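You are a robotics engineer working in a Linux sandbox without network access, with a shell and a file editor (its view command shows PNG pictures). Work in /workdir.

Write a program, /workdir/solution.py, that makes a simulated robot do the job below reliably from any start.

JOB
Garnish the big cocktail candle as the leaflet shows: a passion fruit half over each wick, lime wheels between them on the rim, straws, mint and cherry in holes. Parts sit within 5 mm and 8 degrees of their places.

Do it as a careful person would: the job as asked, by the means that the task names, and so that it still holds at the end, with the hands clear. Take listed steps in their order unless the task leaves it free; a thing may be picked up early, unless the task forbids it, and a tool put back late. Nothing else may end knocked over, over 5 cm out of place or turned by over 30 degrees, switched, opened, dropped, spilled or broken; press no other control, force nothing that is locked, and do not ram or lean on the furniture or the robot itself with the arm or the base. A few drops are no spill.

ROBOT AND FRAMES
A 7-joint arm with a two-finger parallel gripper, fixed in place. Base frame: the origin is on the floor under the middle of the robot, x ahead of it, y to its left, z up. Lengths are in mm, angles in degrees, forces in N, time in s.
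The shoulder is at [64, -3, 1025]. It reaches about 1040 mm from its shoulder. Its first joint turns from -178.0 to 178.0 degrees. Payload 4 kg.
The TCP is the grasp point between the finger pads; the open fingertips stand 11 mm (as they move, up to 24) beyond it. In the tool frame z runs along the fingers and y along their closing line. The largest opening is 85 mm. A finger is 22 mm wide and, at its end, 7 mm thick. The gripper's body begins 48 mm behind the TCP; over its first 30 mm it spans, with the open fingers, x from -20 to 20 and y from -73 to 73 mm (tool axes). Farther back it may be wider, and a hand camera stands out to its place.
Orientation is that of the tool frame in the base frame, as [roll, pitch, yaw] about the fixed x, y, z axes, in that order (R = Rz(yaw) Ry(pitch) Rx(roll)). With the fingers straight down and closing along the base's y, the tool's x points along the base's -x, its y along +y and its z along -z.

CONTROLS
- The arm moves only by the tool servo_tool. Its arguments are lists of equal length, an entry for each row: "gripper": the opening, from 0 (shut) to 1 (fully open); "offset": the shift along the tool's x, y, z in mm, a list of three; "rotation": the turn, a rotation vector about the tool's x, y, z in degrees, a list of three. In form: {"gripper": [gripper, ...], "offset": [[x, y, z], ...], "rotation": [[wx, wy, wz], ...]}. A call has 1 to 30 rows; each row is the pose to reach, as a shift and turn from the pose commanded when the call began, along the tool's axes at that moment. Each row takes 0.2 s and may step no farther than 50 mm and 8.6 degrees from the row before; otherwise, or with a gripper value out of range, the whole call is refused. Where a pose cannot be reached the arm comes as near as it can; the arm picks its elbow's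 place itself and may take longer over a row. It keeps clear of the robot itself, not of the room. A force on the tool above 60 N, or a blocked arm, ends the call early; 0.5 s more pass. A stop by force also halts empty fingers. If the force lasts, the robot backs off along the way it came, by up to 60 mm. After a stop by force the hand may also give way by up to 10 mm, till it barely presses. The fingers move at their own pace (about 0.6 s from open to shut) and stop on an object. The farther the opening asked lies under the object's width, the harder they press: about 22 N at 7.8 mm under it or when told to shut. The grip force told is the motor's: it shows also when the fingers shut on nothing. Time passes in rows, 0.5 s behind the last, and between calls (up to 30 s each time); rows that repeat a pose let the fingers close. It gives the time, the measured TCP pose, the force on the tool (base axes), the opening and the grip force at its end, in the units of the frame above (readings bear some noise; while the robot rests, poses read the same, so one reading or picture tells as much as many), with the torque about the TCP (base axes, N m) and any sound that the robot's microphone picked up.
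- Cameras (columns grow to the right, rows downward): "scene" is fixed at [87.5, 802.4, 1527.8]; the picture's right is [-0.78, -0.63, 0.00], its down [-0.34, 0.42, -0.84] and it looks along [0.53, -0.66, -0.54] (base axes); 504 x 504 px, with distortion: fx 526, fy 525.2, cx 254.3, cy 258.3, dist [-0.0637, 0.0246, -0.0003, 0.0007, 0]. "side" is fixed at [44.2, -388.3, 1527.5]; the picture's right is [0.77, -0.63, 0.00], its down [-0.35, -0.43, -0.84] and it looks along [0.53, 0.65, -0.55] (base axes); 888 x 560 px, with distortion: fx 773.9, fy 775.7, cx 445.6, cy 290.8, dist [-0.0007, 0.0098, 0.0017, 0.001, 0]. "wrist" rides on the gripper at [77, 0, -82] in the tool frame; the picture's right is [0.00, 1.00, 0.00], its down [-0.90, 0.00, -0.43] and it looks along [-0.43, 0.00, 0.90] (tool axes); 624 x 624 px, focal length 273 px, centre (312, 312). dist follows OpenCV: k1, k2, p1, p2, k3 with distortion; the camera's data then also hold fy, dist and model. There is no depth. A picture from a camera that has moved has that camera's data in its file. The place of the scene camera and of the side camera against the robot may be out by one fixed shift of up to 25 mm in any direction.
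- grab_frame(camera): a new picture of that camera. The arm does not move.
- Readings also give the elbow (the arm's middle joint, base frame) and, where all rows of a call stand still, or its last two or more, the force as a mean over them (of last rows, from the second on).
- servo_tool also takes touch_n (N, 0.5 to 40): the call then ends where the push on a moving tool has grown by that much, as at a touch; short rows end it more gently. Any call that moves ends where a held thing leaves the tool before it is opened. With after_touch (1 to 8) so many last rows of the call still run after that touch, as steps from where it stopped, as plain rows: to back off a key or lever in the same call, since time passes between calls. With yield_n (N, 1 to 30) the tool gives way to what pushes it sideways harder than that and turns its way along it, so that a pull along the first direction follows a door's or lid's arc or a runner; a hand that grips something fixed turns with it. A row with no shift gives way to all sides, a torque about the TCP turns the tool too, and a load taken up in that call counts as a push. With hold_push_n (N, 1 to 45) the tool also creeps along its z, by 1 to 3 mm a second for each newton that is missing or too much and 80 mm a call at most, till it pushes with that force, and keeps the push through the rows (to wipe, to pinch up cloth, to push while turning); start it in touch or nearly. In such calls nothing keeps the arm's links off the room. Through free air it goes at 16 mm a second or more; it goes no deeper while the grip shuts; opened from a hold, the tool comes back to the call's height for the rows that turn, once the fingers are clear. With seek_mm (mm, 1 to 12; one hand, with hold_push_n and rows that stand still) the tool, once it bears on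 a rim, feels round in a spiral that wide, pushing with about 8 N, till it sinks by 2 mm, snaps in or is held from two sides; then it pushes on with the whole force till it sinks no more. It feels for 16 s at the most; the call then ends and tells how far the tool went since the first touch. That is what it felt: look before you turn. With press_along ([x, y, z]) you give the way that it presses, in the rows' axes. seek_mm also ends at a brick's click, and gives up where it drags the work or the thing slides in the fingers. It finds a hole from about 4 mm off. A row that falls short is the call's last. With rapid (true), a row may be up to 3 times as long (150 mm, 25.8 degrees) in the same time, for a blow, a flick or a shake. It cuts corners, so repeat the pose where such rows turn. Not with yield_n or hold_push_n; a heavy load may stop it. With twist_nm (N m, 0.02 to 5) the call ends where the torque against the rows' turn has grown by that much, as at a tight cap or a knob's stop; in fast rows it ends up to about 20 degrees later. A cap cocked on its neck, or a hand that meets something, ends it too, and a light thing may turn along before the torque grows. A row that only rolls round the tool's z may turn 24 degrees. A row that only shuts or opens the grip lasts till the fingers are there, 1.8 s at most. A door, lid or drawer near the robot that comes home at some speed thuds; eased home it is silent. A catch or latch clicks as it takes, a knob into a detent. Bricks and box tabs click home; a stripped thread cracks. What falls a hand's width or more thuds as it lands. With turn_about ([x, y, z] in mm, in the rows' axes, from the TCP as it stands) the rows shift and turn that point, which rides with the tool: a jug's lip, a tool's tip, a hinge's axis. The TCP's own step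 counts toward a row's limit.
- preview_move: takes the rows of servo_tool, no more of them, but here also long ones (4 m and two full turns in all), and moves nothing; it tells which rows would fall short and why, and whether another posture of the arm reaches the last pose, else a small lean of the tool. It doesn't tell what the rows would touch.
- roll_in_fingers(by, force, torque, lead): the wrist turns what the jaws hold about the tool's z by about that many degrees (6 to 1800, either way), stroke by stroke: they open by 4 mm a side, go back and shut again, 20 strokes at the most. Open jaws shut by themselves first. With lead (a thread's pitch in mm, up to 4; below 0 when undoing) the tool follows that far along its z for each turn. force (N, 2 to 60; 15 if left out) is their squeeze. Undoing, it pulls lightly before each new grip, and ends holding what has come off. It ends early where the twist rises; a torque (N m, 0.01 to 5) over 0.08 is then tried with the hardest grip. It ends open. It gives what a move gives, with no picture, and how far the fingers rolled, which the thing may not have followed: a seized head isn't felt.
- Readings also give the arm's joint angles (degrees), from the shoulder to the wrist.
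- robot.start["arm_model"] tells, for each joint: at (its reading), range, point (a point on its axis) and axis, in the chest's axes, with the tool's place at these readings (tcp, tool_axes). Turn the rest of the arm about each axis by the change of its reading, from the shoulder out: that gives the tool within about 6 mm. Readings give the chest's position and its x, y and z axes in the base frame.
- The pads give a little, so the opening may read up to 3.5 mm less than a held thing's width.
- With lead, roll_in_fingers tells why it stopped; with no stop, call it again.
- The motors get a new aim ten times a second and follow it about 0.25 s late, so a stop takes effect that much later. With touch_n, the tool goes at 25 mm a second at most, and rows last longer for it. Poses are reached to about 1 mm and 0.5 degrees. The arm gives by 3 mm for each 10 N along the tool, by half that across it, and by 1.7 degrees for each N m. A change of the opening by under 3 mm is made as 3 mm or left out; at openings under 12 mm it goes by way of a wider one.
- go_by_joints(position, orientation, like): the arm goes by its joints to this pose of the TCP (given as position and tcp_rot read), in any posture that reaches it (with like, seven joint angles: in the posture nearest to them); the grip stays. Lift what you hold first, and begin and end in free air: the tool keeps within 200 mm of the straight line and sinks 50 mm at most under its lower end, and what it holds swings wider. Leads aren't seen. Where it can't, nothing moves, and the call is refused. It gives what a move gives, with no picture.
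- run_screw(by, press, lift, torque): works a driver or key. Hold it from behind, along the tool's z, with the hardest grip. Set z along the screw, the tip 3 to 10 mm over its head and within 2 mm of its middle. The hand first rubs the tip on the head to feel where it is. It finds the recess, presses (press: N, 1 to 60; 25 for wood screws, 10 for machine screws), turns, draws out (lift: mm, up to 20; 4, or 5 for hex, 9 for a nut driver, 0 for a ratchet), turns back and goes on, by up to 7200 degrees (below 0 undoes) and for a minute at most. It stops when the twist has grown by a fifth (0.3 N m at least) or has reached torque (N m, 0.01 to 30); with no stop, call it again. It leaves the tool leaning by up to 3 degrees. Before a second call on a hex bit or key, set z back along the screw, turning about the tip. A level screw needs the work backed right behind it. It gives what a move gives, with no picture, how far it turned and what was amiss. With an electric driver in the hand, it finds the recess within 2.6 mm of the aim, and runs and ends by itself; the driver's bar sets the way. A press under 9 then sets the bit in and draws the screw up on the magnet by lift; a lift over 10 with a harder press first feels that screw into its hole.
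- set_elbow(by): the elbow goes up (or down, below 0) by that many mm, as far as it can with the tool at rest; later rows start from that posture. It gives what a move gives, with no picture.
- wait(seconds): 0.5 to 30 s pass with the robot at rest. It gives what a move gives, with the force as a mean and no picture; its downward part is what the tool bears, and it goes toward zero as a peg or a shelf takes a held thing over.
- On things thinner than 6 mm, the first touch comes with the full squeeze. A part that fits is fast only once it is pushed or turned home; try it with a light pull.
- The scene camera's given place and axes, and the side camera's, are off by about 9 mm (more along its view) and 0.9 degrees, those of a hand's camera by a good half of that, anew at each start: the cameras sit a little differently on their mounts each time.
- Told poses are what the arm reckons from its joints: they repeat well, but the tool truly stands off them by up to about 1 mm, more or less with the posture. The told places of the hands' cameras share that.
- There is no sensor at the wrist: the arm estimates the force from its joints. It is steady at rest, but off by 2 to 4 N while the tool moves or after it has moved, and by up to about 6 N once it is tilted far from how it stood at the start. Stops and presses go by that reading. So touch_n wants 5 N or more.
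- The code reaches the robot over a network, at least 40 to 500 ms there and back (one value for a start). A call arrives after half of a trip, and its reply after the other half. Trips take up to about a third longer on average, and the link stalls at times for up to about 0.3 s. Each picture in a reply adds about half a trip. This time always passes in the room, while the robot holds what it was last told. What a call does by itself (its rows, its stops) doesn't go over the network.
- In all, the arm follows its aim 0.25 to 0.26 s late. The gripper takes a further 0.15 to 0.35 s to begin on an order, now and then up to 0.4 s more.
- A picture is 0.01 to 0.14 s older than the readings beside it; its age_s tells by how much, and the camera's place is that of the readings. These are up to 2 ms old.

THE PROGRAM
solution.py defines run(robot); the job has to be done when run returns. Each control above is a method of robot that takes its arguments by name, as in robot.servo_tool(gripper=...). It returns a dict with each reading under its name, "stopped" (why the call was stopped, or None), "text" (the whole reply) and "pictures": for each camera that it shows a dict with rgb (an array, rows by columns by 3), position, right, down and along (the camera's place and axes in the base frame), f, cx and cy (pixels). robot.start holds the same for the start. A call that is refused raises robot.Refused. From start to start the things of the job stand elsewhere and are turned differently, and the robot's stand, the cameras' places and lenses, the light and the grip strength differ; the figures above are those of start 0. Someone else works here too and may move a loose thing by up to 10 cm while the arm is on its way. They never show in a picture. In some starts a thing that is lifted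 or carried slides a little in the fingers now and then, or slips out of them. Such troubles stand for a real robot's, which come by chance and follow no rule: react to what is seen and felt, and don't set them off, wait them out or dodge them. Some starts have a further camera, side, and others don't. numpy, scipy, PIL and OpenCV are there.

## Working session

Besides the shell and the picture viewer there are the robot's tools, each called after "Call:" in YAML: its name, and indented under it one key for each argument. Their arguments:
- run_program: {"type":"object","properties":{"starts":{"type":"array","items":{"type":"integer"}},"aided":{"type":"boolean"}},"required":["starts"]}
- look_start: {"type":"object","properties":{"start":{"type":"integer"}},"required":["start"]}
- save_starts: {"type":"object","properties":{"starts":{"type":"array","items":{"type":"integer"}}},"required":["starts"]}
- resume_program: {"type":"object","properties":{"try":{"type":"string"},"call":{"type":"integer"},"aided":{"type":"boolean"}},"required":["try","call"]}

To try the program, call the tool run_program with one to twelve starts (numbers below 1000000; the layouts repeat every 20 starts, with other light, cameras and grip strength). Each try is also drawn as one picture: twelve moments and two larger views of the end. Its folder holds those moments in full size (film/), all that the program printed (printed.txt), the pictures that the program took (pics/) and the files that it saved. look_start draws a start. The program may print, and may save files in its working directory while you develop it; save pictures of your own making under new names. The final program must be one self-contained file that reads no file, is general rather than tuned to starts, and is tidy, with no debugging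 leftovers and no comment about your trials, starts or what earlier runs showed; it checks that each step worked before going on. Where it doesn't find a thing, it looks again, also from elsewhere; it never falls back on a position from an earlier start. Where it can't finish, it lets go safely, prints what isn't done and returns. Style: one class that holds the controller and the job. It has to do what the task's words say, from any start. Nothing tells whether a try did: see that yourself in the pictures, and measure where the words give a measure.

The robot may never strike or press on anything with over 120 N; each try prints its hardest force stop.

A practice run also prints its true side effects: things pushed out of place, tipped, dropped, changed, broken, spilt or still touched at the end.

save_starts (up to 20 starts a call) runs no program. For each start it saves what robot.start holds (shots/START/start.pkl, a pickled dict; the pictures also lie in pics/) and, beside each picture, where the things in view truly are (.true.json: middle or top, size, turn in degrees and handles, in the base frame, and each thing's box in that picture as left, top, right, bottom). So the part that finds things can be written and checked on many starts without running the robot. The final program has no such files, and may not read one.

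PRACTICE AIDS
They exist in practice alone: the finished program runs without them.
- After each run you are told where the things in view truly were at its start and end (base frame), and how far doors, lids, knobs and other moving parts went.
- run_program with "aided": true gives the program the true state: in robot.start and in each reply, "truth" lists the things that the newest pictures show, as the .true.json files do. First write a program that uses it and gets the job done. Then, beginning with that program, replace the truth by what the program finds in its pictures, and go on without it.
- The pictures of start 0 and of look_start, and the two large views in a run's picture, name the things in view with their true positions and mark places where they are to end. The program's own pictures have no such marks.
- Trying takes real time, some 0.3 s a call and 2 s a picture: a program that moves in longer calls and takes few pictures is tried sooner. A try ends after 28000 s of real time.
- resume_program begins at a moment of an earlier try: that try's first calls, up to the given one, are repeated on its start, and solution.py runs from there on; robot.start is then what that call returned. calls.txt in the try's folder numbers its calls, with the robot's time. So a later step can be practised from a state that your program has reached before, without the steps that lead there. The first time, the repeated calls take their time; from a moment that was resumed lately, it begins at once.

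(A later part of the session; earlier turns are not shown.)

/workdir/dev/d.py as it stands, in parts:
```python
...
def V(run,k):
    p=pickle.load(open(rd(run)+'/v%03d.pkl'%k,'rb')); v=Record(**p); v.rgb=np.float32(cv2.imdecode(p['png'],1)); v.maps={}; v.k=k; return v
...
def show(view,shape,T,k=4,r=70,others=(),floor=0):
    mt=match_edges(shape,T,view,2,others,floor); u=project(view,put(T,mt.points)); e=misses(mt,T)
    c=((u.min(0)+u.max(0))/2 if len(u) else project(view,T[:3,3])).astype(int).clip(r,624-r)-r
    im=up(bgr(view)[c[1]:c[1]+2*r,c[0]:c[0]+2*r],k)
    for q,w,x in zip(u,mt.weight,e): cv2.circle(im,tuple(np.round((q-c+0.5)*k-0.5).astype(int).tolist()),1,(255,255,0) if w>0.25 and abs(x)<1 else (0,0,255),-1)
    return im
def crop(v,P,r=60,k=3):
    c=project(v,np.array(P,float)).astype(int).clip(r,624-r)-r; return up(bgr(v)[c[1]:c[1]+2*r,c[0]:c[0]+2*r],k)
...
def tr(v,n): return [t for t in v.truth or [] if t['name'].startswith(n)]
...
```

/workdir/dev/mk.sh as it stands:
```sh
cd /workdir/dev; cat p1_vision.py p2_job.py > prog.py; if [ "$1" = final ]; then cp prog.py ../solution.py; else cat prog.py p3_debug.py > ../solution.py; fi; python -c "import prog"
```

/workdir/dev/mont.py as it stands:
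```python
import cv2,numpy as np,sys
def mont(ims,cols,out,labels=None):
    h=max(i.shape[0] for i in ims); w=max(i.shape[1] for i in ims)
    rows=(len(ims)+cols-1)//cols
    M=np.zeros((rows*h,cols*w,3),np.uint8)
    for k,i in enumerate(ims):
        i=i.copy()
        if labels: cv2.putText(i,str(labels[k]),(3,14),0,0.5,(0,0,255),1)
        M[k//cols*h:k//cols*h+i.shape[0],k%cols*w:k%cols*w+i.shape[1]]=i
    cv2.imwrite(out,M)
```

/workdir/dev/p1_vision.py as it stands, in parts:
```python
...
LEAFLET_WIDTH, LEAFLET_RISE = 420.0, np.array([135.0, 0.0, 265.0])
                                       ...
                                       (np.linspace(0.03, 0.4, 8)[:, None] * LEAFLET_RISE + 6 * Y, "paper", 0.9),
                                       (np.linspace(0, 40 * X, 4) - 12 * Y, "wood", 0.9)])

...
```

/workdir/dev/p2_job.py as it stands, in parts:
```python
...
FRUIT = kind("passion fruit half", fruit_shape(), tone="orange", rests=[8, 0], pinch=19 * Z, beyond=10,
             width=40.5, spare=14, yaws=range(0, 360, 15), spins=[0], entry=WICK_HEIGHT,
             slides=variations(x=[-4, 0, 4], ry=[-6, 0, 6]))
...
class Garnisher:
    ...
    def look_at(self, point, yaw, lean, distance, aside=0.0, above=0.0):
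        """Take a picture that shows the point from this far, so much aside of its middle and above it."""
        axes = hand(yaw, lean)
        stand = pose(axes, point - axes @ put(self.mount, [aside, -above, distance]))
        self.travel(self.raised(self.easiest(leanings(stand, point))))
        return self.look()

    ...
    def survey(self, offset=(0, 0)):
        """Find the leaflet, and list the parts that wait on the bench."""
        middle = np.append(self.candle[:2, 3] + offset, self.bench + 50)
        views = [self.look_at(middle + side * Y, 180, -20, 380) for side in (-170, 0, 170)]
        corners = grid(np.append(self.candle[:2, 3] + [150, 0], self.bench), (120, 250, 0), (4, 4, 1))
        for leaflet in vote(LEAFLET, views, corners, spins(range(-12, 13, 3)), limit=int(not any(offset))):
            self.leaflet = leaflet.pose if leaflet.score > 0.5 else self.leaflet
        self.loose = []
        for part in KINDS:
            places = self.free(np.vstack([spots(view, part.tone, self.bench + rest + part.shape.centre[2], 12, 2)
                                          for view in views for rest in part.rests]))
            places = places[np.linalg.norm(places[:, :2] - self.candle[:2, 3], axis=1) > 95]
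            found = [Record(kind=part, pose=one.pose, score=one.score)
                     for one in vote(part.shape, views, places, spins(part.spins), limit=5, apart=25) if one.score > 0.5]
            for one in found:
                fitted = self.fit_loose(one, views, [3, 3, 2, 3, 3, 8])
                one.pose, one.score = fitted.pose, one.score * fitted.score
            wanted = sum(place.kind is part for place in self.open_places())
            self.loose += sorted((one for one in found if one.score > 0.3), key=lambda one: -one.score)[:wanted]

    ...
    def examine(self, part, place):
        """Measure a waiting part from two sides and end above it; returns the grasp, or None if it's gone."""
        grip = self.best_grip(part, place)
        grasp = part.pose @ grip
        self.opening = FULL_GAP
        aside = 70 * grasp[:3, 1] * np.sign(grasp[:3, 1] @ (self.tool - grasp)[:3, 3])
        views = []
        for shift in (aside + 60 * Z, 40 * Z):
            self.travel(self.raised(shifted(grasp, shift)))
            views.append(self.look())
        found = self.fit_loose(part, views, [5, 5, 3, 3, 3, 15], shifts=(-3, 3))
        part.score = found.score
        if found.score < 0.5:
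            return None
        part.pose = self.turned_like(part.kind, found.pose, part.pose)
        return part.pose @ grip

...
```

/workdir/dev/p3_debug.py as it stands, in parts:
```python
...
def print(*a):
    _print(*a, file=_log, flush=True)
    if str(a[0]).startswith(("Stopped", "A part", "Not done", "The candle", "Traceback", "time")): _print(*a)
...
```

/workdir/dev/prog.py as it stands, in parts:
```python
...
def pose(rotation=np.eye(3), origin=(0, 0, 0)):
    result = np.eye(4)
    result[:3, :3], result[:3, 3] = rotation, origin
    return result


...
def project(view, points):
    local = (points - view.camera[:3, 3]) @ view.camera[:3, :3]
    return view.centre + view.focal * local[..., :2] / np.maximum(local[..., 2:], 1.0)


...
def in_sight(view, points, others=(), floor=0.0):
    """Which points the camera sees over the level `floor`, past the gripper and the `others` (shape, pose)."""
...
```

```bash
cd /workdir/dev; cat > t14.py <<'E'
from d import *
ims=[]
for k in (12,13):
    v=V('010_start12',k); t=min(tr(v,'pass'),key=lambda t:abs(t['centre'][0]-514)); ims.append(show(v,FRUIT.shape,pose(origin=np.array(t['centre'])-10.5*Z),3,55))
for k in (9,10,11):
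    v=V('010_start17',k); ims.append(crop(v,[398,377,920],41,4)); print(project(v,np.array([398,377,920.])),in_sight(v,np.array([[398,377,920.]])))
for k in (9,10,11):
    v=V('010_start12',k); ims.append(crop(v,[593,-175,980],41,4))
mont([cv2.resize(i,(328,328)) for i in ims],4,'a.png')
E
python t14.py; grep -n "v6[5-9]\|v7[0-2]" ../runs/010_start12/log.txt | cut -c1-200
```

```text
[  3.67 369.99] [False]
[112.91 373.12] [ True]
[223.12 374.48] [False]
46:examine v65 c244 t=321 lime wheel 0.90 err [-0.3  0.3 -0.7] tilt 0.1/0 yaw 90 tilt 0
49:  held v67 0.98 err [-0.4  0.7  0.7] tilt 0.8/0 moved [-0.4  0.9 12.9] [-0.7  0.6 -1. ] z 76.5 yaw 221 lean 0 gap 7.2
50:  held v68 0.79 err [-0.3  0.6  1.5] tilt 1.0/1 moved [-0.1  0.1  0.1] [ 0.7  0.1 -0.1] z 54.6 yaw 221 lean 1 gap 7.2
51:  held v69 0.88 err [-0.3 -0.3  0.9] tilt 1.0/2 moved [-0.  -0.5 -0. ] [-0.5 -0.1  1.3] z 26.2 yaw 220 lean 1 gap 7.2
52:  sits v70 True li 0.90 0.6 0.5 err [-0.1 -0.6 -0.1] tilt 0.0/4
53:examine v72 c279 t=369 mint sprig 0.88 err [-0.6  2.5 -1.9] tilt 2.8/3 yaw 156 tilt 3
```

View /workdir/dev/a.png

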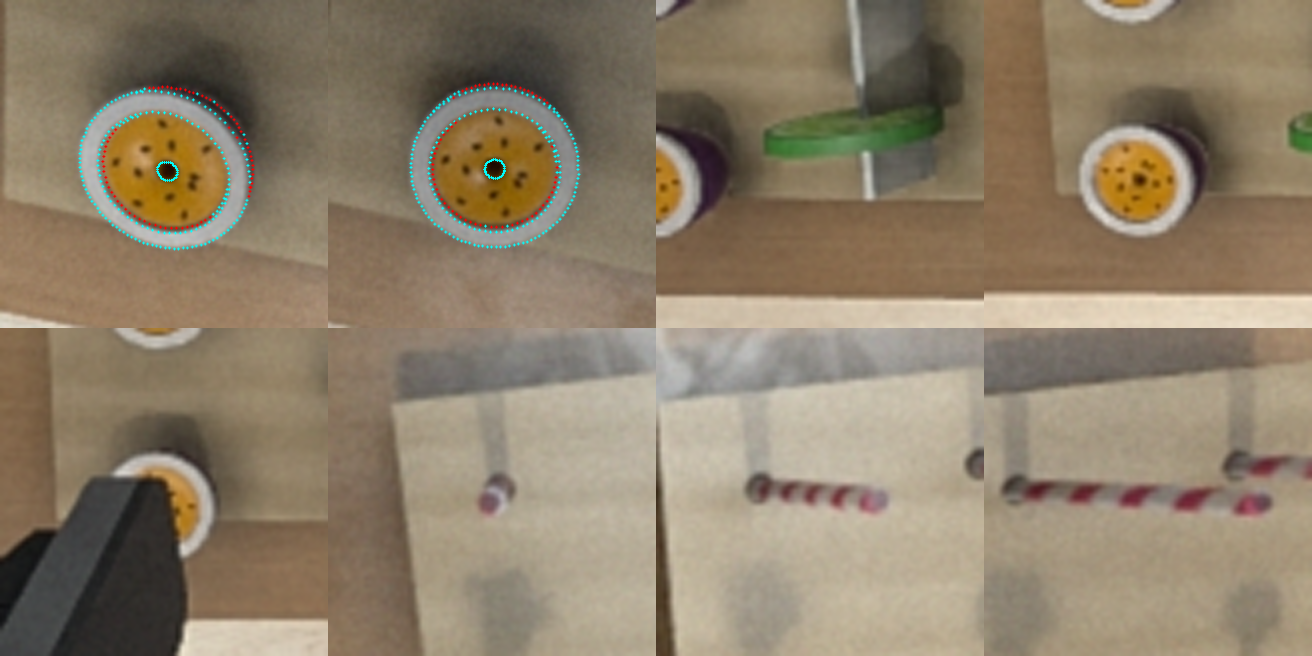

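```bash
cd /workdir/dev; python - <<'E'
s=open('p2_job.py').read()
s=s.replace("shifts=(-3, 3))","shifts=(-3, 0, 3))")
s=s.replace("views = [self.look_at(middle + side * Y, 180, -20, 380) for side in (-170, 0, 170)]","views = [self.look_at(middle + side * Y, 180, -10, 360, above=90) for side in (-200, -60, 80, 220)]")
open('p2_job.py','w').write(s)
s=open('p1_vision.py').read()
s=s.replace('''(np.linspace(0, 40 * X, 4) - 12 * Y, "wood", 0.9)])''','''(np.linspace(-10 * Y, -80 * Y, 8) + 0.025 * LEAFLET_RISE, "wood", 0.9)])''')
open('p1_vision.py','w').write(s)
E
sh mk.sh; cd ../runs; grep -B3 -A1 "held v44\|held v36" 010_start14/log.txt | cut -c1-170;  grep -B3 -A1 "held v44" 010_start16/log.txt | cut -c1-170; grep -B3 -A1 "held v66" 010_start13/log.txt | cut -c1-170; grep -B2 -A2 "take False" 010_start5/log.txt | cut -c1-200
```

```text
examine v34 c133 t=190 lime wheel 0.90 err [ 0.1 -0.1 -0.5] tilt 0.3/0 yaw 90 tilt 0
  shut 7.1 28.4 [ 1.2  0.6 -0.3]
  take True 0.98 7.1 [33.5, 42.1, 11.9, 54.4, -8.3, 84.5, -114.0]
  held v36 0.94 err [ 1.2  0.4 -2.3] tilt 0.3/1 moved [ 0.5 -0.3  3.7] [ 0.  -0.2 -0.4] z 76.0 yaw 177 lean 0 gap 6.8
  track v36 True [ 0.  -0.7]
--
  shut 6.8 28.8 [ 0.5 -0.1  0.7]
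  take True 1.00 6.8 [19.5, 36.1, -22.8, 68.1, 13.4, 78.4, 48.8]
  held v43 0.88 err [-0.6  0.5  0.7] tilt 0.6/0 moved [-0.7 -0.3  0.1] [-0.5 -0.1 -0.7] z 89.1 yaw 297 lean 0 gap 6.8
  held v44 1.00 err [-0.1 -0.  -0.5] tilt 0.0/1 moved [ 0.6 -0.2  5.3] [-0.   0.3  0.5] z 60.2 yaw 296 lean 1 gap 6.8
  held v45 0.91 err [-0.6 -1.   0.1] tilt 0.4/1 moved [-0.5 -0.2  0.9] [ 0.4 -0.1  0.8] z 53.6 yaw 297 lean 1 gap 6.8
examine v42 c170 t=241 lime wheel 0.92 err [ 1.1 -0.2 -1.4] tilt 0.2/0 yaw 271 tilt 0
  shut 6.8 40.5 [ 1.5 -1.2 -0.7]
  take True 0.91 6.8 [-0.3, 31.4, -43.2, 83.1, 21.9, 74.6, 46.4]
  held v44 0.81 err [ 1.3 -0.9 -1. ] tilt 0.4/1 moved [2.  0.3 3.9] [0.6 0.  0.1] z 84.6 yaw 68 lean 0 gap 6.8
  track v44 True [-0.7 -0.4]
  held v64 0.67 err [-4.5 -2.3  0.2] tilt 0.6/4 moved [-0.1 -0.1  0.2] [-0.4 -0.3 -0.6] z 5.3 yaw 150 lean 4 gap 34.0
   stop[296] t=471 stopped in row 9: the force on the tool changed by as much as was asked; the commanded pose now lies on the row's line, as far along as the tool got [ 
  held v65 0.70 err [-5.6 -2.6 -0.5] tilt 1.5/5 moved [-0.3 -0.1  0.2] [ 0.1 -1.7 -0. ] z -0.1 yaw 150 lean 4 gap 34.0
  held v66 0.78 err [-0.8 -2.3 -0.7] tilt 5.3/6 moved [ 0.9  0.2 -0.6] [0.4 5.  1. ] z 65.6 yaw 269 lean 6 gap 34.0
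  held v67 0.75 err [-1.2 -2.  -0.7] tilt 0.3/1 moved [-0. -0.  0.] [0.3 0.4 0.2] z 16.5 yaw 271 lean 1 gap 34.0
  sits v25 True pa 0.82 1.5 0.6 err [-0.9 -0.2 -0.6] tilt 0.0/0
examine v27 c99 t=182 passion fruit half 0.80 err [-0.8 -0.4 -0.2] tilt 0.6/0 yaw 210 tilt 1
  take False 0.13 54.4 [29.4, 56.3, -2.4, 29.6, 2.4, 94.9, -0.7]
survey v31 1.8s pa 0.83 [679 297] | li 0.87 [691 238] | li 0.85 [633 238] | li 0.83 [576 238] | mi 0.68 [ 589 -138] | ch 0.79 [ 574 -221] | st 0.69 [ 655 -231] | st 0.67 [ 669 -152] leaflet [764.1 148
examine v33 c116 t=213 passion fruit half 0.82 err [ 0.4 -1.1 -0.9] tilt 2.0/0 yaw 254 tilt 6
```

Call:
run_program:
  starts: [18,19,20,21,22,23,24,26,27,28,29,30]
  aided: true

```text
start 18: the program ran to its end; ended at 594 s after 447 calls; force stops 0; side effects: none; picture: runs/011_start18/film.png
truly, at the start (base frame, mm): big cocktail candle middle [475.0, -31.0, 956.0], turned -95.0 degrees; passion fruit half middle [414.0, 275.0, 919.0], turned -90.0 degrees; passion fruit half middle [480.0, 275.0, 919.0], turned -90.0 degrees; passion fruit half middle [546.0, 275.0, 919.0], turned -90.0 degrees; lime wheel middle [422.0, 185.0, 937.0], turned -90.0 degrees; lime wheel middle [480.0, 185.0, 937.0], turned -90.0 degrees; lime wheel middle [538.0, 185.0, 937.0], turned -90.0 degrees; striped wax straw middle [534.0, -182.0, 961.0], turned -88.0 degrees; striped wax straw middle [536.0, -262.0, 961.0], turned -88.0 degrees; cherry pick middle [455.0, -266.0, 946.0], turned -88.0 degrees; mint sprig middle [452.0, -185.0, 955.0], turned -88.0 degrees; fruit board middle [480.0, 230.0, 917.0], turned -90.0 degrees; garnish leaflet middle [710.0, 215.0, 1033.0], turned -90.0 degrees; pick board middle [495.0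, -223.0, 915.0], turned -88.0 degrees
truly, at the end (base frame, mm): big cocktail candle middle [475.0, -31.0, 956.0], turned -95.0 degrees; passion fruit half middle [510.0, -35.0, 989.0], turned -175.0 degrees; passion fruit half middle [454.0, -61.0, 989.0], turned -44.0 degrees; passion fruit half middle [460.0, 1.0, 989.0], turned 166.0 degrees; lime wheel middle [519.0, 32.0, 1005.0], turned 55.0 degrees; lime wheel middle [397.0, -25.0, 1005.0], turned -5.0 degrees; lime wheel middle [507.0, -101.0, 1005.0], turned -66.0 degrees; striped wax straw middle [498.0, 2.0, 1005.0], turned -74.0 degrees; striped wax straw middle [491.0, -67.0, 1005.0], turned -155.0 degrees; cherry pick middle [434.0, -27.0, 990.0], turned -14.0 degrees; mint sprig middle [477.0, -30.0, 998.0], turned -5.0 degrees; pick board middle [495.0, -223.0, 915.0], turned -88.0 degrees; fruit board middle [480.0, 230.0, 917.0], turned -90.0 degrees; garnish leaflet middle [710.0, 215.0, 1033.0], turned -90.0 degrees; steel pouring jug middle [809.0, -66.0, 978.0], turned 38.0 degrees; waxy teaspoon middle [721.0, -225.0, 907.0], turned -1.0 degrees
truly, parts that move: kitchen scale tare button slides from 0 (shut) to 2 (open) mm: -0 at the start, -0 to -0 on the way, -0 at the end
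The candle is garnished.
time 593.9 calls 447 pictures 97

start 19: the program ran to its end; ended at 696 s after 513 calls; force stops 0; side effects: none; picture: runs/011_start19/film.png
truly, at the start (base frame, mm): big cocktail candle middle [584.0, -50.0, 956.0], turned 168.0 degrees; passion fruit half middle [520.0, 245.0, 919.0], turned -94.0 degrees; passion fruit half middle [586.0, 240.0, 919.0], turned -94.0 degrees; passion fruit half middle [651.0, 235.0, 919.0], turned -94.0 degrees; lime wheel middle [521.0, 155.0, 937.0], turned -94.0 degrees; lime wheel middle [579.0, 151.0, 937.0], turned -94.0 degrees; lime wheel middle [637.0, 146.0, 937.0], turned -94.0 degrees; striped wax straw middle [602.0, -225.0, 961.0], turned -89.0 degrees; striped wax straw middle [604.0, -305.0, 961.0], turned -89.0 degrees; cherry pick middle [522.0, -307.0, 946.0], turned -89.0 degrees; mint sprig middle [520.0, -227.0, 955.0], turned -89.0 degrees; fruit board middle [582.0, 195.0, 917.0], turned -94.0 degrees
truly, at the end (base frame, mm): big cocktail candle middle [584.0, -50.0, 956.0], turned 168.0 degrees; passion fruit half middle [558.0, -26.0, 989.0], turned -126.0 degrees; passion fruit half middle [577.0, -85.0, 989.0], turned -58.0 degrees; passion fruit half middle [617.0, -38.0, 989.0], turned 14.0 degrees; lime wheel middle [600.0, 26.0, 1005.0], turned -104.0 degrees; lime wheel middle [643.0, -102.0, 1005.0], turned 137.0 degrees; lime wheel middle [510.0, -73.0, 1005.0], turned 16.0 degrees; striped wax straw middle [546.0, -62.0, 1005.0], turned -98.0 degrees; striped wax straw middle [614.0, -76.0, 1005.0], turned 166.0 degrees; cherry pick middle [592.0, -9.0, 990.0], turned -100.0 degrees; mint sprig middle [585.0, -52.0, 999.0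], turned -101.0 degrees; pick board middle [563.0, -265.0, 915.0], turned -89.0 degrees; garnish leaflet middle [810.0, 165.0, 1033.0], turned -90.0 degrees; fruit board middle [582.0, 195.0, 917.0], turned -94.0 degrees; steel pouring jug middle [909.0, -116.0, 978.0], turned 38.0 degrees; waxy teaspoon middle [821.0, -275.0, 907.0], turned -1.0 degrees
truly, parts that move: kitchen scale tare button slides from 0 (shut) to 2 (open) mm: -0 at the start, -0 to -0 on the way, -0 at the end
The candle is garnished.
time 695.9 calls 513 pictures 113

start 20: the program ran to its end; ended at 739 s after 518 calls; force stops 0; side effects: none; picture: runs/011_start20/film.png
truly, at the start (base frame, mm): big cocktail candle middle [511.0, 178.0, 956.0], turned -96.0 degrees; passion fruit half middle [464.0, 427.0, 919.0], turned -85.0 degrees; passion fruit half middle [530.0, 432.0, 919.0], turned -85.0 degrees; passion fruit half middle [595.0, 437.0, 919.0], turned -85.0 degrees; lime wheel middle [479.0, 338.0, 937.0], turned -85.0 degrees; lime wheel middle [537.0, 342.0, 937.0], turned -85.0 degrees; lime wheel middle [594.0, 347.0, 937.0], turned -85.0 degrees; striped wax straw middle [585.0, -34.0, 961.0], turned -90.0 degrees; striped wax straw middle [584.0, -114.0, 961.0], turned -90.0 degrees; cherry pick middle [503.0, -115.0, 946.0], turned -90.0 degrees; mint sprig middle [503.0, -34.0, 955.0], turned -91.0 degrees; pick board middle [545.0, -74.0, 915.0], turned -90.0 degrees
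truly, at the end (base frame, mm): big cocktail candle middle [511.0, 178.0, 956.0], turned -96.0 degrees; passion fruit half middle [489.0, 149.0, 989.0], turned -35.0 degrees; passion fruit half middle [545.0, 174.0, 989.0], turned 25.0 degrees; passion fruit half middle [497.0, 211.0, 989.0], turned 158.0 degrees; lime wheel middle [434.0, 188.0, 1005.0], turned -7.0 degrees; lime wheel middle [559.0, 241.0, 1005.0], turned -126.0 degrees; lime wheel middle [541.0, 107.0, 1005.0], turned 112.0 degrees; striped wax straw middle [534.0, 210.0, 1005.0], turned -142.0 degrees; striped wax straw middle [527.0, 141.0, 1005.0], turned 57.0 degrees; cherry pick middle [473.0, 183.0, 990.0], turned -82.0 degrees; mint sprig middle [514.0, 176.0, 998.0], turned -6.0 degrees; fruit board middle [533.0, 387.0, 917.0], turned -85.0 degrees; garnish leaflet middle [760.0, 365.0, 1033.0], turned -90.0 degrees; pick board middle [545.0, -73.0, 915.0], turned -91.0 degrees; steel pouring jug middle [859.0, 84.0, 978.0], turned 38.0 degrees
truly, parts that move: kitchen scale tare button slides from 0 (shut) to 2 (open) mm: -0 at the start, -0 to -0 on the way, -0 at the end
The candle is garnished.
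time 738.5 calls 518 pictures 130

start 21: the program ran to its end; ended at 678 s after 426 calls; force stops 0; side effects: none; picture: runs/011_start21/film.png
truly, at the start (base frame, mm): big cocktail candle middle [622.0, -46.0, 956.0], turned -91.0 degrees; passion fruit half middle [554.0, 288.0, 919.0], turned -51.0 degrees; passion fruit half middle [632.0, 277.0, 919.0], turned -87.0 degrees; passion fruit half middle [702.0, 299.0, 919.0], turned 23.0 degrees; lime wheel middle [579.0, 184.0, 937.0], turned -87.0 degrees; lime wheel middle [636.0, 187.0, 937.0], turned -87.0 degrees; lime wheel middle [694.0, 190.0, 937.0], turned -87.0 degrees; striped wax straw middle [666.0, -206.0, 961.0], turned -100.0 degrees; striped wax straw middle [652.0, -285.0, 961.0], turned -100.0 degrees; cherry pick middle [572.0, -272.0, 946.0], turned -100.0 degrees; mint sprig middle [585.0, -193.0, 955.0], turned -100.0 degrees; fruit board middle [634.0, 232.0, 917.0], turned -87.0 degrees
truly, at the end (base frame, mm): big cocktail candle middle [622.0, -46.0, 956.0], turned -91.0 degrees; passion fruit half middle [658.0, -47.0, 989.0], turned -151.0 degrees; passion fruit half middle [604.0, -77.0, 989.0], turned -26.0 degrees; passion fruit half middle [605.0, -15.0, 989.0], turned -67.0 degrees; lime wheel middle [662.0, 20.0, 1005.0], turned 57.0 degrees; lime wheel middle [545.0, -46.0, 1005.0], turned -1.0 degrees; lime wheel middle [660.0, -113.0, 1005.0], turned 119.0 degrees; striped wax straw middle [643.0, -12.0, 1005.0], turned -79.0 degrees; striped wax straw middle [642.0, -81.0, 1005.0], turned -121.0 degrees; cherry pick middle [583.0, -46.0, 990.0], turned 0.0 degrees; mint sprig middle [625.0, -48.0, 998.0], turned -1.0 degrees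; pick board middle [619.0, -239.0, 915.0], turned -100.0 degrees; fruit board middle [634.0, 232.0, 917.0], turned -87.0 degrees; garnish leaflet middle [860.0, 215.0, 1033.0], turned -90.0 degrees; steel pouring jug middle [959.0, -66.0, 978.0], turned 38.0 degrees; waxy teaspoon middle [871.0, -225.0, 907.0], turned -1.0 degrees
truly, parts that move: kitchen scale tare button slides from 0 (shut) to 2 (open) mm: -0 at the start, -0 to -0 on the way, -0 at the end
The candle is garnished.
time 677.7 calls 426 pictures 93

start 22: the program ran to its end; ended at 669 s after 420 calls; force stops 0; side effects: none; picture: runs/011_start22/film.png
truly, at the start (base frame, mm): big cocktail candle middle [481.0, 107.0, 956.0], turned -54.0 degrees; passion fruit half middle [414.0, 375.0, 919.0], turned -90.0 degrees; passion fruit half middle [480.0, 375.0, 919.0], turned -90.0 degrees; passion fruit half middle [546.0, 375.0, 919.0], turned -90.0 degrees; lime wheel middle [422.0, 285.0, 937.0], turned -90.0 degrees; lime wheel middle [480.0, 285.0, 937.0], turned -90.0 degrees; lime wheel middle [538.0, 285.0, 937.0], turned -90.0 degrees; striped wax straw middle [524.0, -93.0, 961.0], turned -98.0 degrees; striped wax straw middle [513.0, -173.0, 961.0], turned -98.0 degrees; cherry pick middle [432.0, -163.0, 946.0], turned -98.0 degrees; mint sprig middle [443.0, -84.0, 955.0], turned -98.0 degrees; pick board middle [479.0, -128.0, 915.0], turned -98.0 degrees; waxy teaspoon middle [721.0, -125.0, 907.0], turned -1.0 degrees
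truly, at the end (base frame, mm): big cocktail candle middle [481.0, 107.0, 956.0], turned -54.0 degrees; passion fruit half middle [510.0, 128.0, 989.0], turned -174.0 degrees; passion fruit half middle [484.0, 71.0, 989.0], turned -5.0 degrees; passion fruit half middle [448.0, 122.0, 989.0], turned -164.0 degrees; lime wheel middle [552.0, 75.0, 1005.0], turned 157.0 degrees; lime wheel middle [418.0, 61.0, 1005.0], turned -145.0 degrees; lime wheel middle [472.0, 183.0, 1005.0], turned -84.0 degrees; striped wax straw middle [476.0, 147.0, 1005.0], turned -77.0 degrees; striped wax straw middle [518.0, 90.0, 1005.0], turned 55.0 degrees; cherry pick middle [450.0, 83.0, 990.0], turned -21.0 degrees; mint sprig middle [481.0, 104.0, 998.0], turned -83.0 degrees; fruit board middle [480.0, 330.0, 917.0], turned -90.0 degrees; garnish leaflet middle [710.0, 315.0, 1033.0], turned -90.0 degrees; pick board middle [479.0, -128.0, 915.0], turned -98.0 degrees; steel pouring jug middle [809.0, 34.0, 978.0], turned 38.0 degrees
truly, parts that move: kitchen scale tare button slides from 0 (shut) to 2 (open) mm: -0 at the start, -0 to -0 on the way, -0 at the end
The candle is garnished.
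time 669.3 calls 420 pictures 92

start 23: the program ran to its end; ended at 673 s after 453 calls; force stops 0; side effects: none; picture: runs/011_start23/film.png
truly, at the start (base frame, mm): big cocktail candle middle [469.0, 41.0, 956.0], turned -99.0 degrees; passion fruit half middle [414.0, 325.0, 919.0], turned -90.0 degrees; passion fruit half middle [480.0, 325.0, 919.0], turned -90.0 degrees; passion fruit half middle [546.0, 325.0, 919.0], turned -90.0 degrees; lime wheel middle [422.0, 235.0, 937.0], turned -90.0 degrees; lime wheel middle [480.0, 235.0, 937.0], turned -90.0 degrees; lime wheel middle [538.0, 235.0, 937.0], turned -90.0 degrees; striped wax straw middle [528.0, -146.0, 961.0], turned -93.0 degrees; striped wax straw middle [525.0, -225.0, 961.0], turned -93.0 degrees; cherry pick middle [443.0, -223.0, 946.0], turned -93.0 degrees; mint sprig middle [447.0, -143.0, 955.0], turned -93.0 degrees; fruit board middle [480.0, 280.0, 917.0], turned -90.0 degrees; pick board middle [487.0, -183.0, 915.0], turned -93.0 degrees; garnish leaflet middle [710.0, 265.0, 1033.0], turned -90.0 degrees
truly, at the end (base frame, mm): big cocktail candle middle [469.0, 41.0, 956.0], turned -99.0 degrees; passion fruit half middle [446.0, 14.0, 989.0], turned -50.0 degrees; passion fruit half middle [505.0, 35.0, 989.0], turned -139.0 degrees; passion fruit half middle [456.0, 74.0, 989.0], turned 177.0 degrees; lime wheel middle [518.0, 100.0, 1005.0], turned 50.0 degrees; lime wheel middle [496.0, -32.0, 1005.0], turned -69.0 degrees; lime wheel middle [392.0, 53.0, 1005.0], turned -9.0 degrees; striped wax straw middle [493.0, 72.0, 1005.0], turned -145.0 degrees; striped wax straw middle [483.0, 3.0, 1005.0], turned 63.0 degrees; cherry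 pick middle [430.0, 46.0, 990.0], turned -10.0 degrees; mint sprig middle [472.0, 40.0, 998.0], turned -9.0 degrees; pick board middle [486.0, -183.0, 915.0], turned -93.0 degrees; fruit board middle [480.0, 280.0, 917.0], turned -90.0 degrees; garnish leaflet middle [710.0, 265.0, 1033.0], turned -90.0 degrees; steel pouring jug middle [809.0, -16.0, 978.0], turned 38.0 degrees
truly, parts that move: kitchen scale tare button slides from 0 (shut) to 2 (open) mm: -0 at the start, -0 to -0 on the way, -0 at the end
The candle is garnished.
time 672.4 calls 453 pictures 98

start 24: the program ran to its end; ended at 598 s after 422 calls; force stops 0; side effects: none; picture: runs/011_start24/film.png
truly, at the start (base frame, mm): big cocktail candle middle [411.0, -52.0, 956.0], turned -98.0 degrees; passion fruit half middle [378.0, 249.0, 919.0], turned -96.0 degrees; passion fruit half middle [444.0, 241.0, 919.0], turned -96.0 degrees; passion fruit half middle [509.0, 234.0, 919.0], turned -96.0 degrees; lime wheel middle [376.0, 158.0, 937.0], turned -96.0 degrees; lime wheel middle [434.0, 152.0, 937.0], turned -96.0 degrees; lime wheel middle [491.0, 145.0, 937.0], turned -96.0 degrees; striped wax straw middle [482.0, -242.0, 961.0], turned -88.0 degrees; striped wax straw middle [485.0, -322.0, 961.0], turned -88.0 degrees; cherry pick middle [404.0, -326.0, 946.0], turned -88.0 degrees; mint sprig middle [401.0, -246.0, 955.0], turned -88.0 degrees; fruit board middle [439.0, 197.0, 917.0], turned -96.0 degrees; pick board middle [444.0, -284.0, 915.0], turned -88.0 degrees; garnish leaflet middle [660.0, 165.0, 1033.0], turned -90.0 degrees
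truly, at the end (base frame, mm): big cocktail candle middle [411.0, -52.0, 956.0], turned -98.0 degrees; passion fruit half middle [389.0, -81.0, 989.0], turned -45.0 degrees; passion fruit half middle [447.0, -56.0, 989.0], turned 127.0 degrees; passion fruit half middle [398.0, -18.0, 989.0], turned 175.0 degrees; lime wheel middle [459.0, 9.0, 1005.0], turned 52.0 degrees; lime wheel middle [441.0, -123.0, 1005.0], turned -67.0 degrees; lime wheel middle [334.0, -42.0, 1005.0], turned -6.0 degrees; striped wax straw middle [436.0, -21.0, 1005.0], turned -79.0 degrees; striped wax straw middle [426.0, -89.0, 1005.0], turned 52.0 degrees; cherry pick middle [371.0, -47.0, 990.0], turned -6.0 degrees; mint sprig middle [414.0, -51.0, 998.0], turned -7.0 degrees; pick board middle [443.0, -284.0, 915.0], turned -88.0 degrees; fruit board middle [439.0, 197.0, 917.0], turned -96.0 degrees; garnish leaflet middle [660.0, 165.0, 1033.0], turned -90.0 degrees; steel pouring jug middle [759.0, -116.0, 978.0], turned 38.0 degrees
truly, parts that move: kitchen scale tare button slides from 0 (shut) to 2 (open) mm: -0 at the start, -0 to -0 on the way, -0 at the end
The candle is garnished.
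time 598.2 calls 422 pictures 93

start 26: the program ran to its end; ended at 604 s after 463 calls; force stops 0; side effects: none; picture: runs/011_start26/film.png
truly, at the start (base frame, mm): big cocktail candle middle [437.0, 8.0, 956.0], turned -83.0 degrees; passion fruit half middle [364.0, 275.0, 919.0], turned -90.0 degrees; passion fruit half middle [430.0, 275.0, 919.0], turned -90.0 degrees; passion fruit half middle [496.0, 275.0, 919.0], turned -90.0 degrees; lime wheel middle [372.0, 185.0, 937.0], turned -90.0 degrees; lime wheel middle [430.0, 185.0, 937.0], turned -90.0 degrees; lime wheel middle [488.0, 185.0, 937.0], turned -90.0 degrees; striped wax straw middle [494.0, -172.0, 961.0], turned -92.0 degrees; striped wax straw middle [491.0, -252.0, 961.0], turned -92.0 degrees; cherry pick middle [410.0, -251.0, 946.0], turned -92.0 degrees; mint sprig middle [412.0, -170.0, 955.0], turned -92.0 degrees; fruit board middle [430.0, 230.0, 917.0], turned -90.0 degrees; garnish leaflet middle [660.0, 215.0, 1033.0], turned -90.0 degrees; pick board middle [453.0, -211.0, 915.0], turned -92.0 degrees
truly, at the end (base frame, mm): big cocktail candle middle [437.0, 8.0, 956.0], turned -83.0 degrees; passion fruit half middle [423.0, -25.0, 989.0], turned -33.0 degrees; passion fruit half middle [473.0, 13.0, 989.0], turned 148.0 degrees; passion fruit half middle [416.0, 36.0, 989.0], turned 176.0 degrees; lime wheel middle [467.0, 79.0, 1005.0], turned 68.0 degrees; lime wheel middle [360.0, -3.0, 1005.0], turned 8.0 degrees; lime wheel middle [484.0, -54.0, 1005.0], turned -52.0 degrees; striped wax straw middle [461.0, -25.0, 1005.0], turned 23.0 degrees; striped wax straw middle [473.0, -78.0, 904.0], turned 59.0 degrees; cherry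 pick middle [399.0, 3.0, 990.0], turned -6.0 degrees; mint sprig middle [440.0, 8.0, 998.0], turned 8.0 degrees; garnish leaflet middle [660.0, 215.0, 1033.0], turned -90.0 degrees; fruit board middle [430.0, 230.0, 917.0], turned -90.0 degrees; kitchen scale tare button middle [594.0, 475.0, 919.0], slid to -0.0 (shut 0.0, open 2.0); cardboard wick holder middle [908.0, 184.0, 1066.0], turned -90.0 degrees
truly, parts that move: kitchen scale tare button slides from 0 (shut) to 2 (open) mm: -0 at the start, -0 to -0 on the way, -0 at the end
Stopped: no straw could be found and taken.
Not done; still to be placed: straw.
time 603.6 calls 463 pictures 119

start 27: the program ran to its end; ended at 647 s after 421 calls; force stops 0; side effects: none; picture: runs/011_start27/film.png
truly, at the start (base frame, mm): big cocktail candle middle [586.0, 34.0, 956.0], turned -80.0 degrees; passion fruit half middle [513.0, 317.0, 919.0], turned -92.0 degrees; passion fruit half middle [579.0, 315.0, 919.0], turned -92.0 degrees; passion fruit half middle [664.0, 324.0, 919.0], turned 161.0 degrees; lime wheel middle [518.0, 226.0, 937.0], turned -92.0 degrees; lime wheel middle [576.0, 225.0, 937.0], turned -92.0 degrees; lime wheel middle [634.0, 223.0, 937.0], turned -92.0 degrees; striped wax straw middle [641.0, -127.0, 961.0], turned -94.0 degrees; striped wax straw middle [635.0, -207.0, 961.0], turned -94.0 degrees; cherry pick middle [553.0, -202.0, 946.0], turned -94.0 degrees; mint sprig middle [559.0, -122.0, 955.0], turned -94.0 degrees; fruit board middle [578.0, 270.0, 917.0], turned -92.0 degrees
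truly, at the end (base frame, mm): big cocktail candle middle [586.0, 34.0, 956.0], turned -79.0 degrees; passion fruit half middle [574.0, 0.0, 989.0], turned -31.0 degrees; passion fruit half middle [621.0, 41.0, 989.0], turned -171.0 degrees; passion fruit half middle [562.0, 61.0, 989.0], turned 80.0 degrees; lime wheel middle [636.0, -26.0, 1005.0], turned -51.0 degrees; lime wheel middle [509.0, 19.0, 1005.0], turned 10.0 degrees; lime wheel middle [611.0, 106.0, 1005.0], turned 72.0 degrees; striped wax straw middle [612.0, 3.0, 1005.0], turned -159.0 degrees; striped wax straw middle [599.0, 71.0, 1005.0], turned -81.0 degrees; cherry pick middle [546.0, 26.0, 990.0], turned -25.0 degrees; mint sprig middle [590.0, 36.0, 998.0], turned 10.0 degrees; pick board middle [598.0, -164.0, 915.0], turned -94.0 degrees; fruit board middle [578.0, 270.0, 917.0], turned -92.0 degrees; garnish leaflet middle [810.0, 265.0, 1033.0], turned -90.0 degrees; steel pouring jug middle [909.0, -16.0, 978.0], turned 38.0 degrees; waxy teaspoon middle [821.0, -175.0, 907.0], turned -1.0 degrees
truly, parts that move: kitchen scale tare button slides from 0 (shut) to 2 (open) mm: -0 at the start, -0 to -0 on the way, -0 at the end
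The candle is garnished.
time 646.7 calls 421 pictures 92

start 28: the program ran to its end; ended at 582 s after 433 calls; force stops 0; side effects: none; picture: runs/011_start28/film.png
truly, at the start (base frame, mm): big cocktail candle middle [500.0, -50.0, 956.0], turned -90.0 degrees; passion fruit half middle [399.0, 234.0, 919.0], turned -146.0 degrees; passion fruit half middle [481.0, 225.0, 919.0], turned -90.0 degrees; passion fruit half middle [559.0, 219.0, 919.0], turned -59.0 degrees; lime wheel middle [424.0, 135.0, 937.0], turned -90.0 degrees; lime wheel middle [482.0, 135.0, 937.0], turned -90.0 degrees; lime wheel middle [540.0, 135.0, 937.0], turned -90.0 degrees; striped wax straw middle [520.0, -251.0, 961.0], turned -96.0 degrees; striped wax straw middle [512.0, -331.0, 961.0], turned -96.0 degrees; cherry pick middle [430.0, -324.0, 946.0], turned -96.0 degrees; mint sprig middle [438.0, -244.0, 955.0], turned -96.0 degrees; fruit board middle [482.0, 180.0, 917.0], turned -90.0 degrees
truly, at the end (base frame, mm): big cocktail candle middle [500.0, -50.0, 956.0], turned -90.0 degrees; passion fruit half middle [481.0, -19.0, 989.0], turned 113.0 degrees; passion fruit half middle [535.0, -50.0, 989.0], turned -179.0 degrees; passion fruit half middle [481.0, -82.0, 989.0], turned -39.0 degrees; lime wheel middle [540.0, 16.0, 1005.0], turned 59.0 degrees; lime wheel middle [538.0, -119.0, 1005.0], turned -62.0 degrees; lime wheel middle [422.0, -50.0, 1005.0], turned 0.0 degrees; striped wax straw middle [520.0, -16.0, 1005.0], turned -173.0 degrees; striped wax straw middle [520.0, -85.0, 1005.0], turned -55.0 degrees; cherry pick middle [460.0, -50.0, 990.0], turned -26.0 degrees; mint sprig middle [503.0, -49.0, 998.0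], turned 0.0 degrees; garnish leaflet middle [710.0, 165.0, 1033.0], turned -90.0 degrees; pick board middle [476.0, -287.0, 915.0], turned -96.0 degrees; fruit board middle [482.0, 180.0, 917.0], turned -90.0 degrees; steel pouring jug middle [809.0, -116.0, 978.0], turned 38.0 degrees; waxy teaspoon middle [721.0, -275.0, 907.0], turned -1.0 degrees
truly, parts that move: kitchen scale tare button slides from 0 (shut) to 2 (open) mm: -0 at the start, -0 to -0 on the way, -0 at the end
The candle is garnished.
time 582.2 calls 433 pictures 94

start 29: the program ran to its end; ended at 601 s after 428 calls; force stops 0; side effects: none; picture: runs/011_start29/film.png
truly, at the start (base frame, mm): big cocktail candle middle [520.0, 101.0, 956.0], turned -115.0 degrees; passion fruit half middle [464.0, 375.0, 919.0], turned -90.0 degrees; passion fruit half middle [530.0, 375.0, 919.0], turned -90.0 degrees; passion fruit half middle [600.0, 365.0, 919.0], turned -100.0 degrees; lime wheel middle [472.0, 285.0, 937.0], turned -90.0 degrees; lime wheel middle [530.0, 285.0, 937.0], turned -90.0 degrees; lime wheel middle [588.0, 285.0, 937.0], turned -90.0 degrees; striped wax straw middle [555.0, -87.0, 961.0], turned -81.0 degrees; striped wax straw middle [568.0, -165.0, 961.0], turned -81.0 degrees; cherry pick middle [488.0, -180.0, 946.0], turned -81.0 degrees; mint sprig middle [475.0, -101.0, 955.0], turned -81.0 degrees; pick board middle [522.0, -132.0, 915.0], turned -81.0 degrees; fruit board middle [530.0, 330.0, 917.0], turned -90.0 degrees
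truly, at the end (base frame, mm): big cocktail candle middle [520.0, 101.0, 956.0], turned -115.0 degrees; passion fruit half middle [553.0, 87.0, 989.0], turned -6.0 degrees; passion fruit half middle [490.0, 80.0, 989.0], turned -65.0 degrees; passion fruit half middle [517.0, 137.0, 989.0], turned 45.0 degrees; lime wheel middle [526.0, 24.0, 1005.0], turned 95.0 degrees; lime wheel middle [450.0, 134.0, 1005.0], turned -26.0 degrees; lime wheel middle [584.0, 145.0, 1005.0], turned -145.0 degrees; striped wax straw middle [553.0, 124.0, 1005.0], turned -56.0 degrees; striped wax straw middle [523.0, 61.0, 1005.0], turned 66.0 degrees; cherry pick middle [485.0, 119.0, 990.0], turned -126.0 degrees; mint sprig middle [522.0, 99.0, 998.0], turned -25.0 degrees; pick board middle [522.0, -132.0, 915.0], turned -81.0 degrees; fruit board middle [530.0, 330.0, 917.0], turned -90.0 degrees; garnish leaflet middle [760.0, 315.0, 1033.0], turned -90.0 degrees; steel pouring jug middle [859.0, 34.0, 978.0], turned 38.0 degrees
truly, parts that move: kitchen scale tare button slides from 0 (shut) to 2 (open) mm: -0 at the start, -0 to -0 on the way, -0 at the end
The candle is garnished.
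time 601.3 calls 428 pictures 93

start 30: the program ran to its end; ended at 628 s after 462 calls; force stops 0; side effects: none; picture: runs/011_start30/film.png
truly, at the start (base frame, mm): big cocktail candle middle [454.0, 30.0, 956.0], turned -89.0 degrees; passion fruit half middle [414.0, 275.0, 919.0], turned -90.0 degrees; passion fruit half middle [480.0, 275.0, 919.0], turned -90.0 degrees; passion fruit half middle [546.0, 275.0, 919.0], turned -90.0 degrees; lime wheel middle [422.0, 185.0, 937.0], turned -90.0 degrees; lime wheel middle [480.0, 185.0, 937.0], turned -90.0 degrees; lime wheel middle [538.0, 185.0, 937.0], turned -90.0 degrees; striped wax straw middle [538.0, -181.0, 961.0], turned -107.0 degrees; striped wax straw middle [515.0, -257.0, 961.0], turned -107.0 degrees; cherry pick middle [436.0, -235.0, 946.0], turned -107.0 degrees; mint sprig middle [459.0, -158.0, 955.0], turned -107.0 degrees; pick board middle [488.0, -207.0, 915.0], turned -107.0 degrees; fruit board middle [480.0, 230.0, 917.0], turned -90.0 degrees
truly, at the end (base frame, mm): big cocktail candle middle [454.0, 30.0, 956.0], turned -89.0 degrees; passion fruit half middle [437.0, -2.0, 989.0], turned -39.0 degrees; passion fruit half middle [489.0, 30.0, 989.0], turned -129.0 degrees; passion fruit half middle [435.0, 60.0, 989.0], turned -168.0 degrees; lime wheel middle [492.0, 97.0, 1005.0], turned 59.0 degrees; lime wheel middle [376.0, 29.0, 1005.0], turned 1.0 degrees; lime wheel middle [494.0, -37.0, 1005.0], turned -58.0 degrees; striped wax straw middle [473.0, 65.0, 1005.0], turned 81.0 degrees; striped wax straw middle [474.0, -5.0, 1005.0], turned 45.0 degrees; cherry pick middle [414.0, 29.0, 990.0], turned -36.0 degrees; mint sprig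 middle [456.0, 31.0, 998.0], turned 1.0 degrees; fruit board middle [480.0, 230.0, 917.0], turned -90.0 degrees; pick board middle [488.0, -207.0, 915.0], turned -107.0 degrees; garnish leaflet middle [710.0, 215.0, 1033.0], turned -90.0 degrees; steel pouring jug middle [809.0, -66.0, 978.0], turned 38.0 degrees
truly, parts that move: kitchen scale tare button slides from 0 (shut) to 2 (open) mm: -0 at the start, -0 to -0 on the way, -0 at the end
The candle is garnished.
time 628.1 calls 462 pictures 100
```

```bash
cd /workdir/dev; python an.py 011 | grep -v SHORT | cut -c1-190; grep -n -A8 "examine.*straw" ../runs/011_start26/log.txt | tail -12 | cut -c1-220
```

```text
== 011_start18 time 593.9 calls 447 pictures 97
== 011_start19 time 695.9 calls 513 pictures 113
  take False 0.22 54.9 [25.0, 39.9, 1.6, 62.3, -1.1, 77.7, -22.3]
survey v26 2.0s pa 0.91 [540 232] | pa 0.87 [653 235] | li 0.76 [523 155] | li 0.74 [638 146] | li 0.72 [581 150] | mi 0.48 [ 523 -224] | ch 0.55 [ 522 -309] | st 0.57 [ 603 -224] | st 0.53 
  held v61 0.84 err [ 2.   1.4 -0.9] tilt 0.2/0 moved [1.  0.3 5.3] [ 0.5 -0.  -1.8] z 83.2 yaw 138 lean 0 gap 7.2
== 011_start20 time 738.5 calls 518 pictures 130
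  held v50 0.60 err [-1.3  1.3  1.7] tilt 0.1/1 moved [-0.1  0.4  0.2] [-0.3 -0.2 -1.1] z 64.3 yaw 294 lean 1 gap 7.1
   stop[285] t=402 stopped in row 9: the held thing left the tool; the commanded pose is now the measured one [ 508.5  -33.5 1030.5] [ 1.6  0.6 -2.2] 0.0
survey v71 2.0s mi 0.67 [508 -33] | ch 0.52 [ 503 -115] leaflet [673.8 151. ] [array([663.5, 155. ])]
  held v78 0.61 err [ 0.4 -1.5 -0.6] tilt 0.6/1 moved [ 0.6  0.1 -0.7] [-0.5  0.4 -0.3] z -26.8 yaw 234 lean 1 gap 34.0
survey v91 1.3s  leaflet [673.4 150.2] [array([663.5, 155. ])]
survey v95 1.7s st 0.40 [ 586 -111] leaflet [669.4 158.2] [array([663.5, 155. ])]
survey v107 1.3s  leaflet [665.5 158.5] [array([663.5, 155. ])]
survey v111 1.3s  leaflet [673.5 150.5] [array([663.5, 155. ])]
survey v115 1.1s  leaflet [665.5 158.5] [array([663.5, 155. ])]
survey v119 2.0s st 0.49 [586 -29] leaflet [665.5 158.5] [array([663.5, 155. ])]
== 011_start21 time 677.7 calls 426 pictures 93
== 011_start22 time 669.3 calls 420 pictures 92
== 011_start23 time 672.4 calls 453 pictures 98
== 011_start24 time 598.2 calls 422 pictures 93
  held v37 0.77 err [ 3.1 -1.2 -1.2] tilt 0.6/1 moved [2.8 0.6 5.4] [ 0.6 -0.2  1.1] z 74.6 yaw 172 lean 0 gap 6.9
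  held v38 0.87 err [ 0.2 -0.8  1.2] tilt 0.3/1 moved [-2.3  0.1  2.8] [0.2 0.  0.1] z 62.2 yaw 173 lean 1 gap 6.9
== 011_start26 time 603.6 calls 463 pictures 119
  held v69 0.77 err [-1.8 -0.3  1.9] tilt 11.9/12 moved [-1.1 -0.1 -0.2] [-12.   -1.3  -0.2] z 84.7 yaw 177 lean 0 gap 19.5
   stop[390] t=507 stopped in row 9: the held thing left the tool; the commanded pose is now the measured one [ 476.4 -144.4 1182. ] [ 0.6 -3.5 -0.7] 0.0
survey v91 1.2s  leaflet [562.6   7.7] [array([563.5,   5. ])]
survey v95 1.2s  leaflet [562.6   7.7] [array([563.5,   5. ])]
survey v99 1.4s  leaflet [582.3  -4.2] [array([563.5,   5. ])]
survey v103 2.1s  leaflet [558.3 227.8] [array([563.5,   5. ])]
survey v107 2.4s  leaflet [558.3 227.8] [array([563.5,   5. ])]
survey v111 2.3s  leaflet [558.3 227.8] [array([563.5,   5. ])]
survey v115 2.2s  leaflet [558.3 227.8] [array([563.5,   5. ])]
survey v119 2.6s  leaflet [558.3 227.8] [array([563.5,   5. ])]
Stopped: no straw could be found and taken.
Not done; still to be placed: straw.
== 011_start27 time 646.7 calls 421 pictures 92
== 011_start28 time 582.2 calls 433 pictures 94
== 011_start29 time 601.3 calls 428 pictures 93
== 011_start30 time 628.1 calls 462 pictures 100
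75-  held v80 0.87 err [-0.8 -0.3  2.8] tilt 0.1/0 moved [-0.4  0.1  0.5] [ 0.   0.4 -2.3] z -30.1 yaw 272 lean 1 gap 8.0
76-  track v80 True [0.7 0.4]
--
78:examine v83 c377 t=488 straw 0.89 err [-0.6 -0.4 -3.7] tilt 0.3/0 yaw 239 tilt 0
79-  shut 8.0 25.7 [ 1.5 -1.4 -0.7]
80-  take True 0.87 8.0 [-38.6, 27.7, -13.2, 71.8, 5.9, 81.5, 84.9]
81-   stop[390] t=507 stopped in row 9: the held thing left the tool; the commanded pose is now the measured one [ 476.4 -144.4 1182. ] [ 0.6 -3.5 -0.7] 0.0
82-  sits v87 True pa 0.79 0.7 0.2 err [-0.5 -0.4 -1.3] tilt 0.0/0
83-  sits v87 True pa 0.76 2.1 2.7 err [-0.9 -0.6 -1.3] tilt 0.0/0
84-  sits v87 True pa 0.84 1.4 1.6 err [-1.5  0.4 -1.3] tilt 0.0/0
85-  sits v87 True li 0.73 0.8 0.2 err [-0.5  0.9 -0.8] tilt 0.0/0
86-  sits v87 True li 0.85 0.8 0.4 err [-0.7  0.1 -0.8] tilt 0.0/4
```

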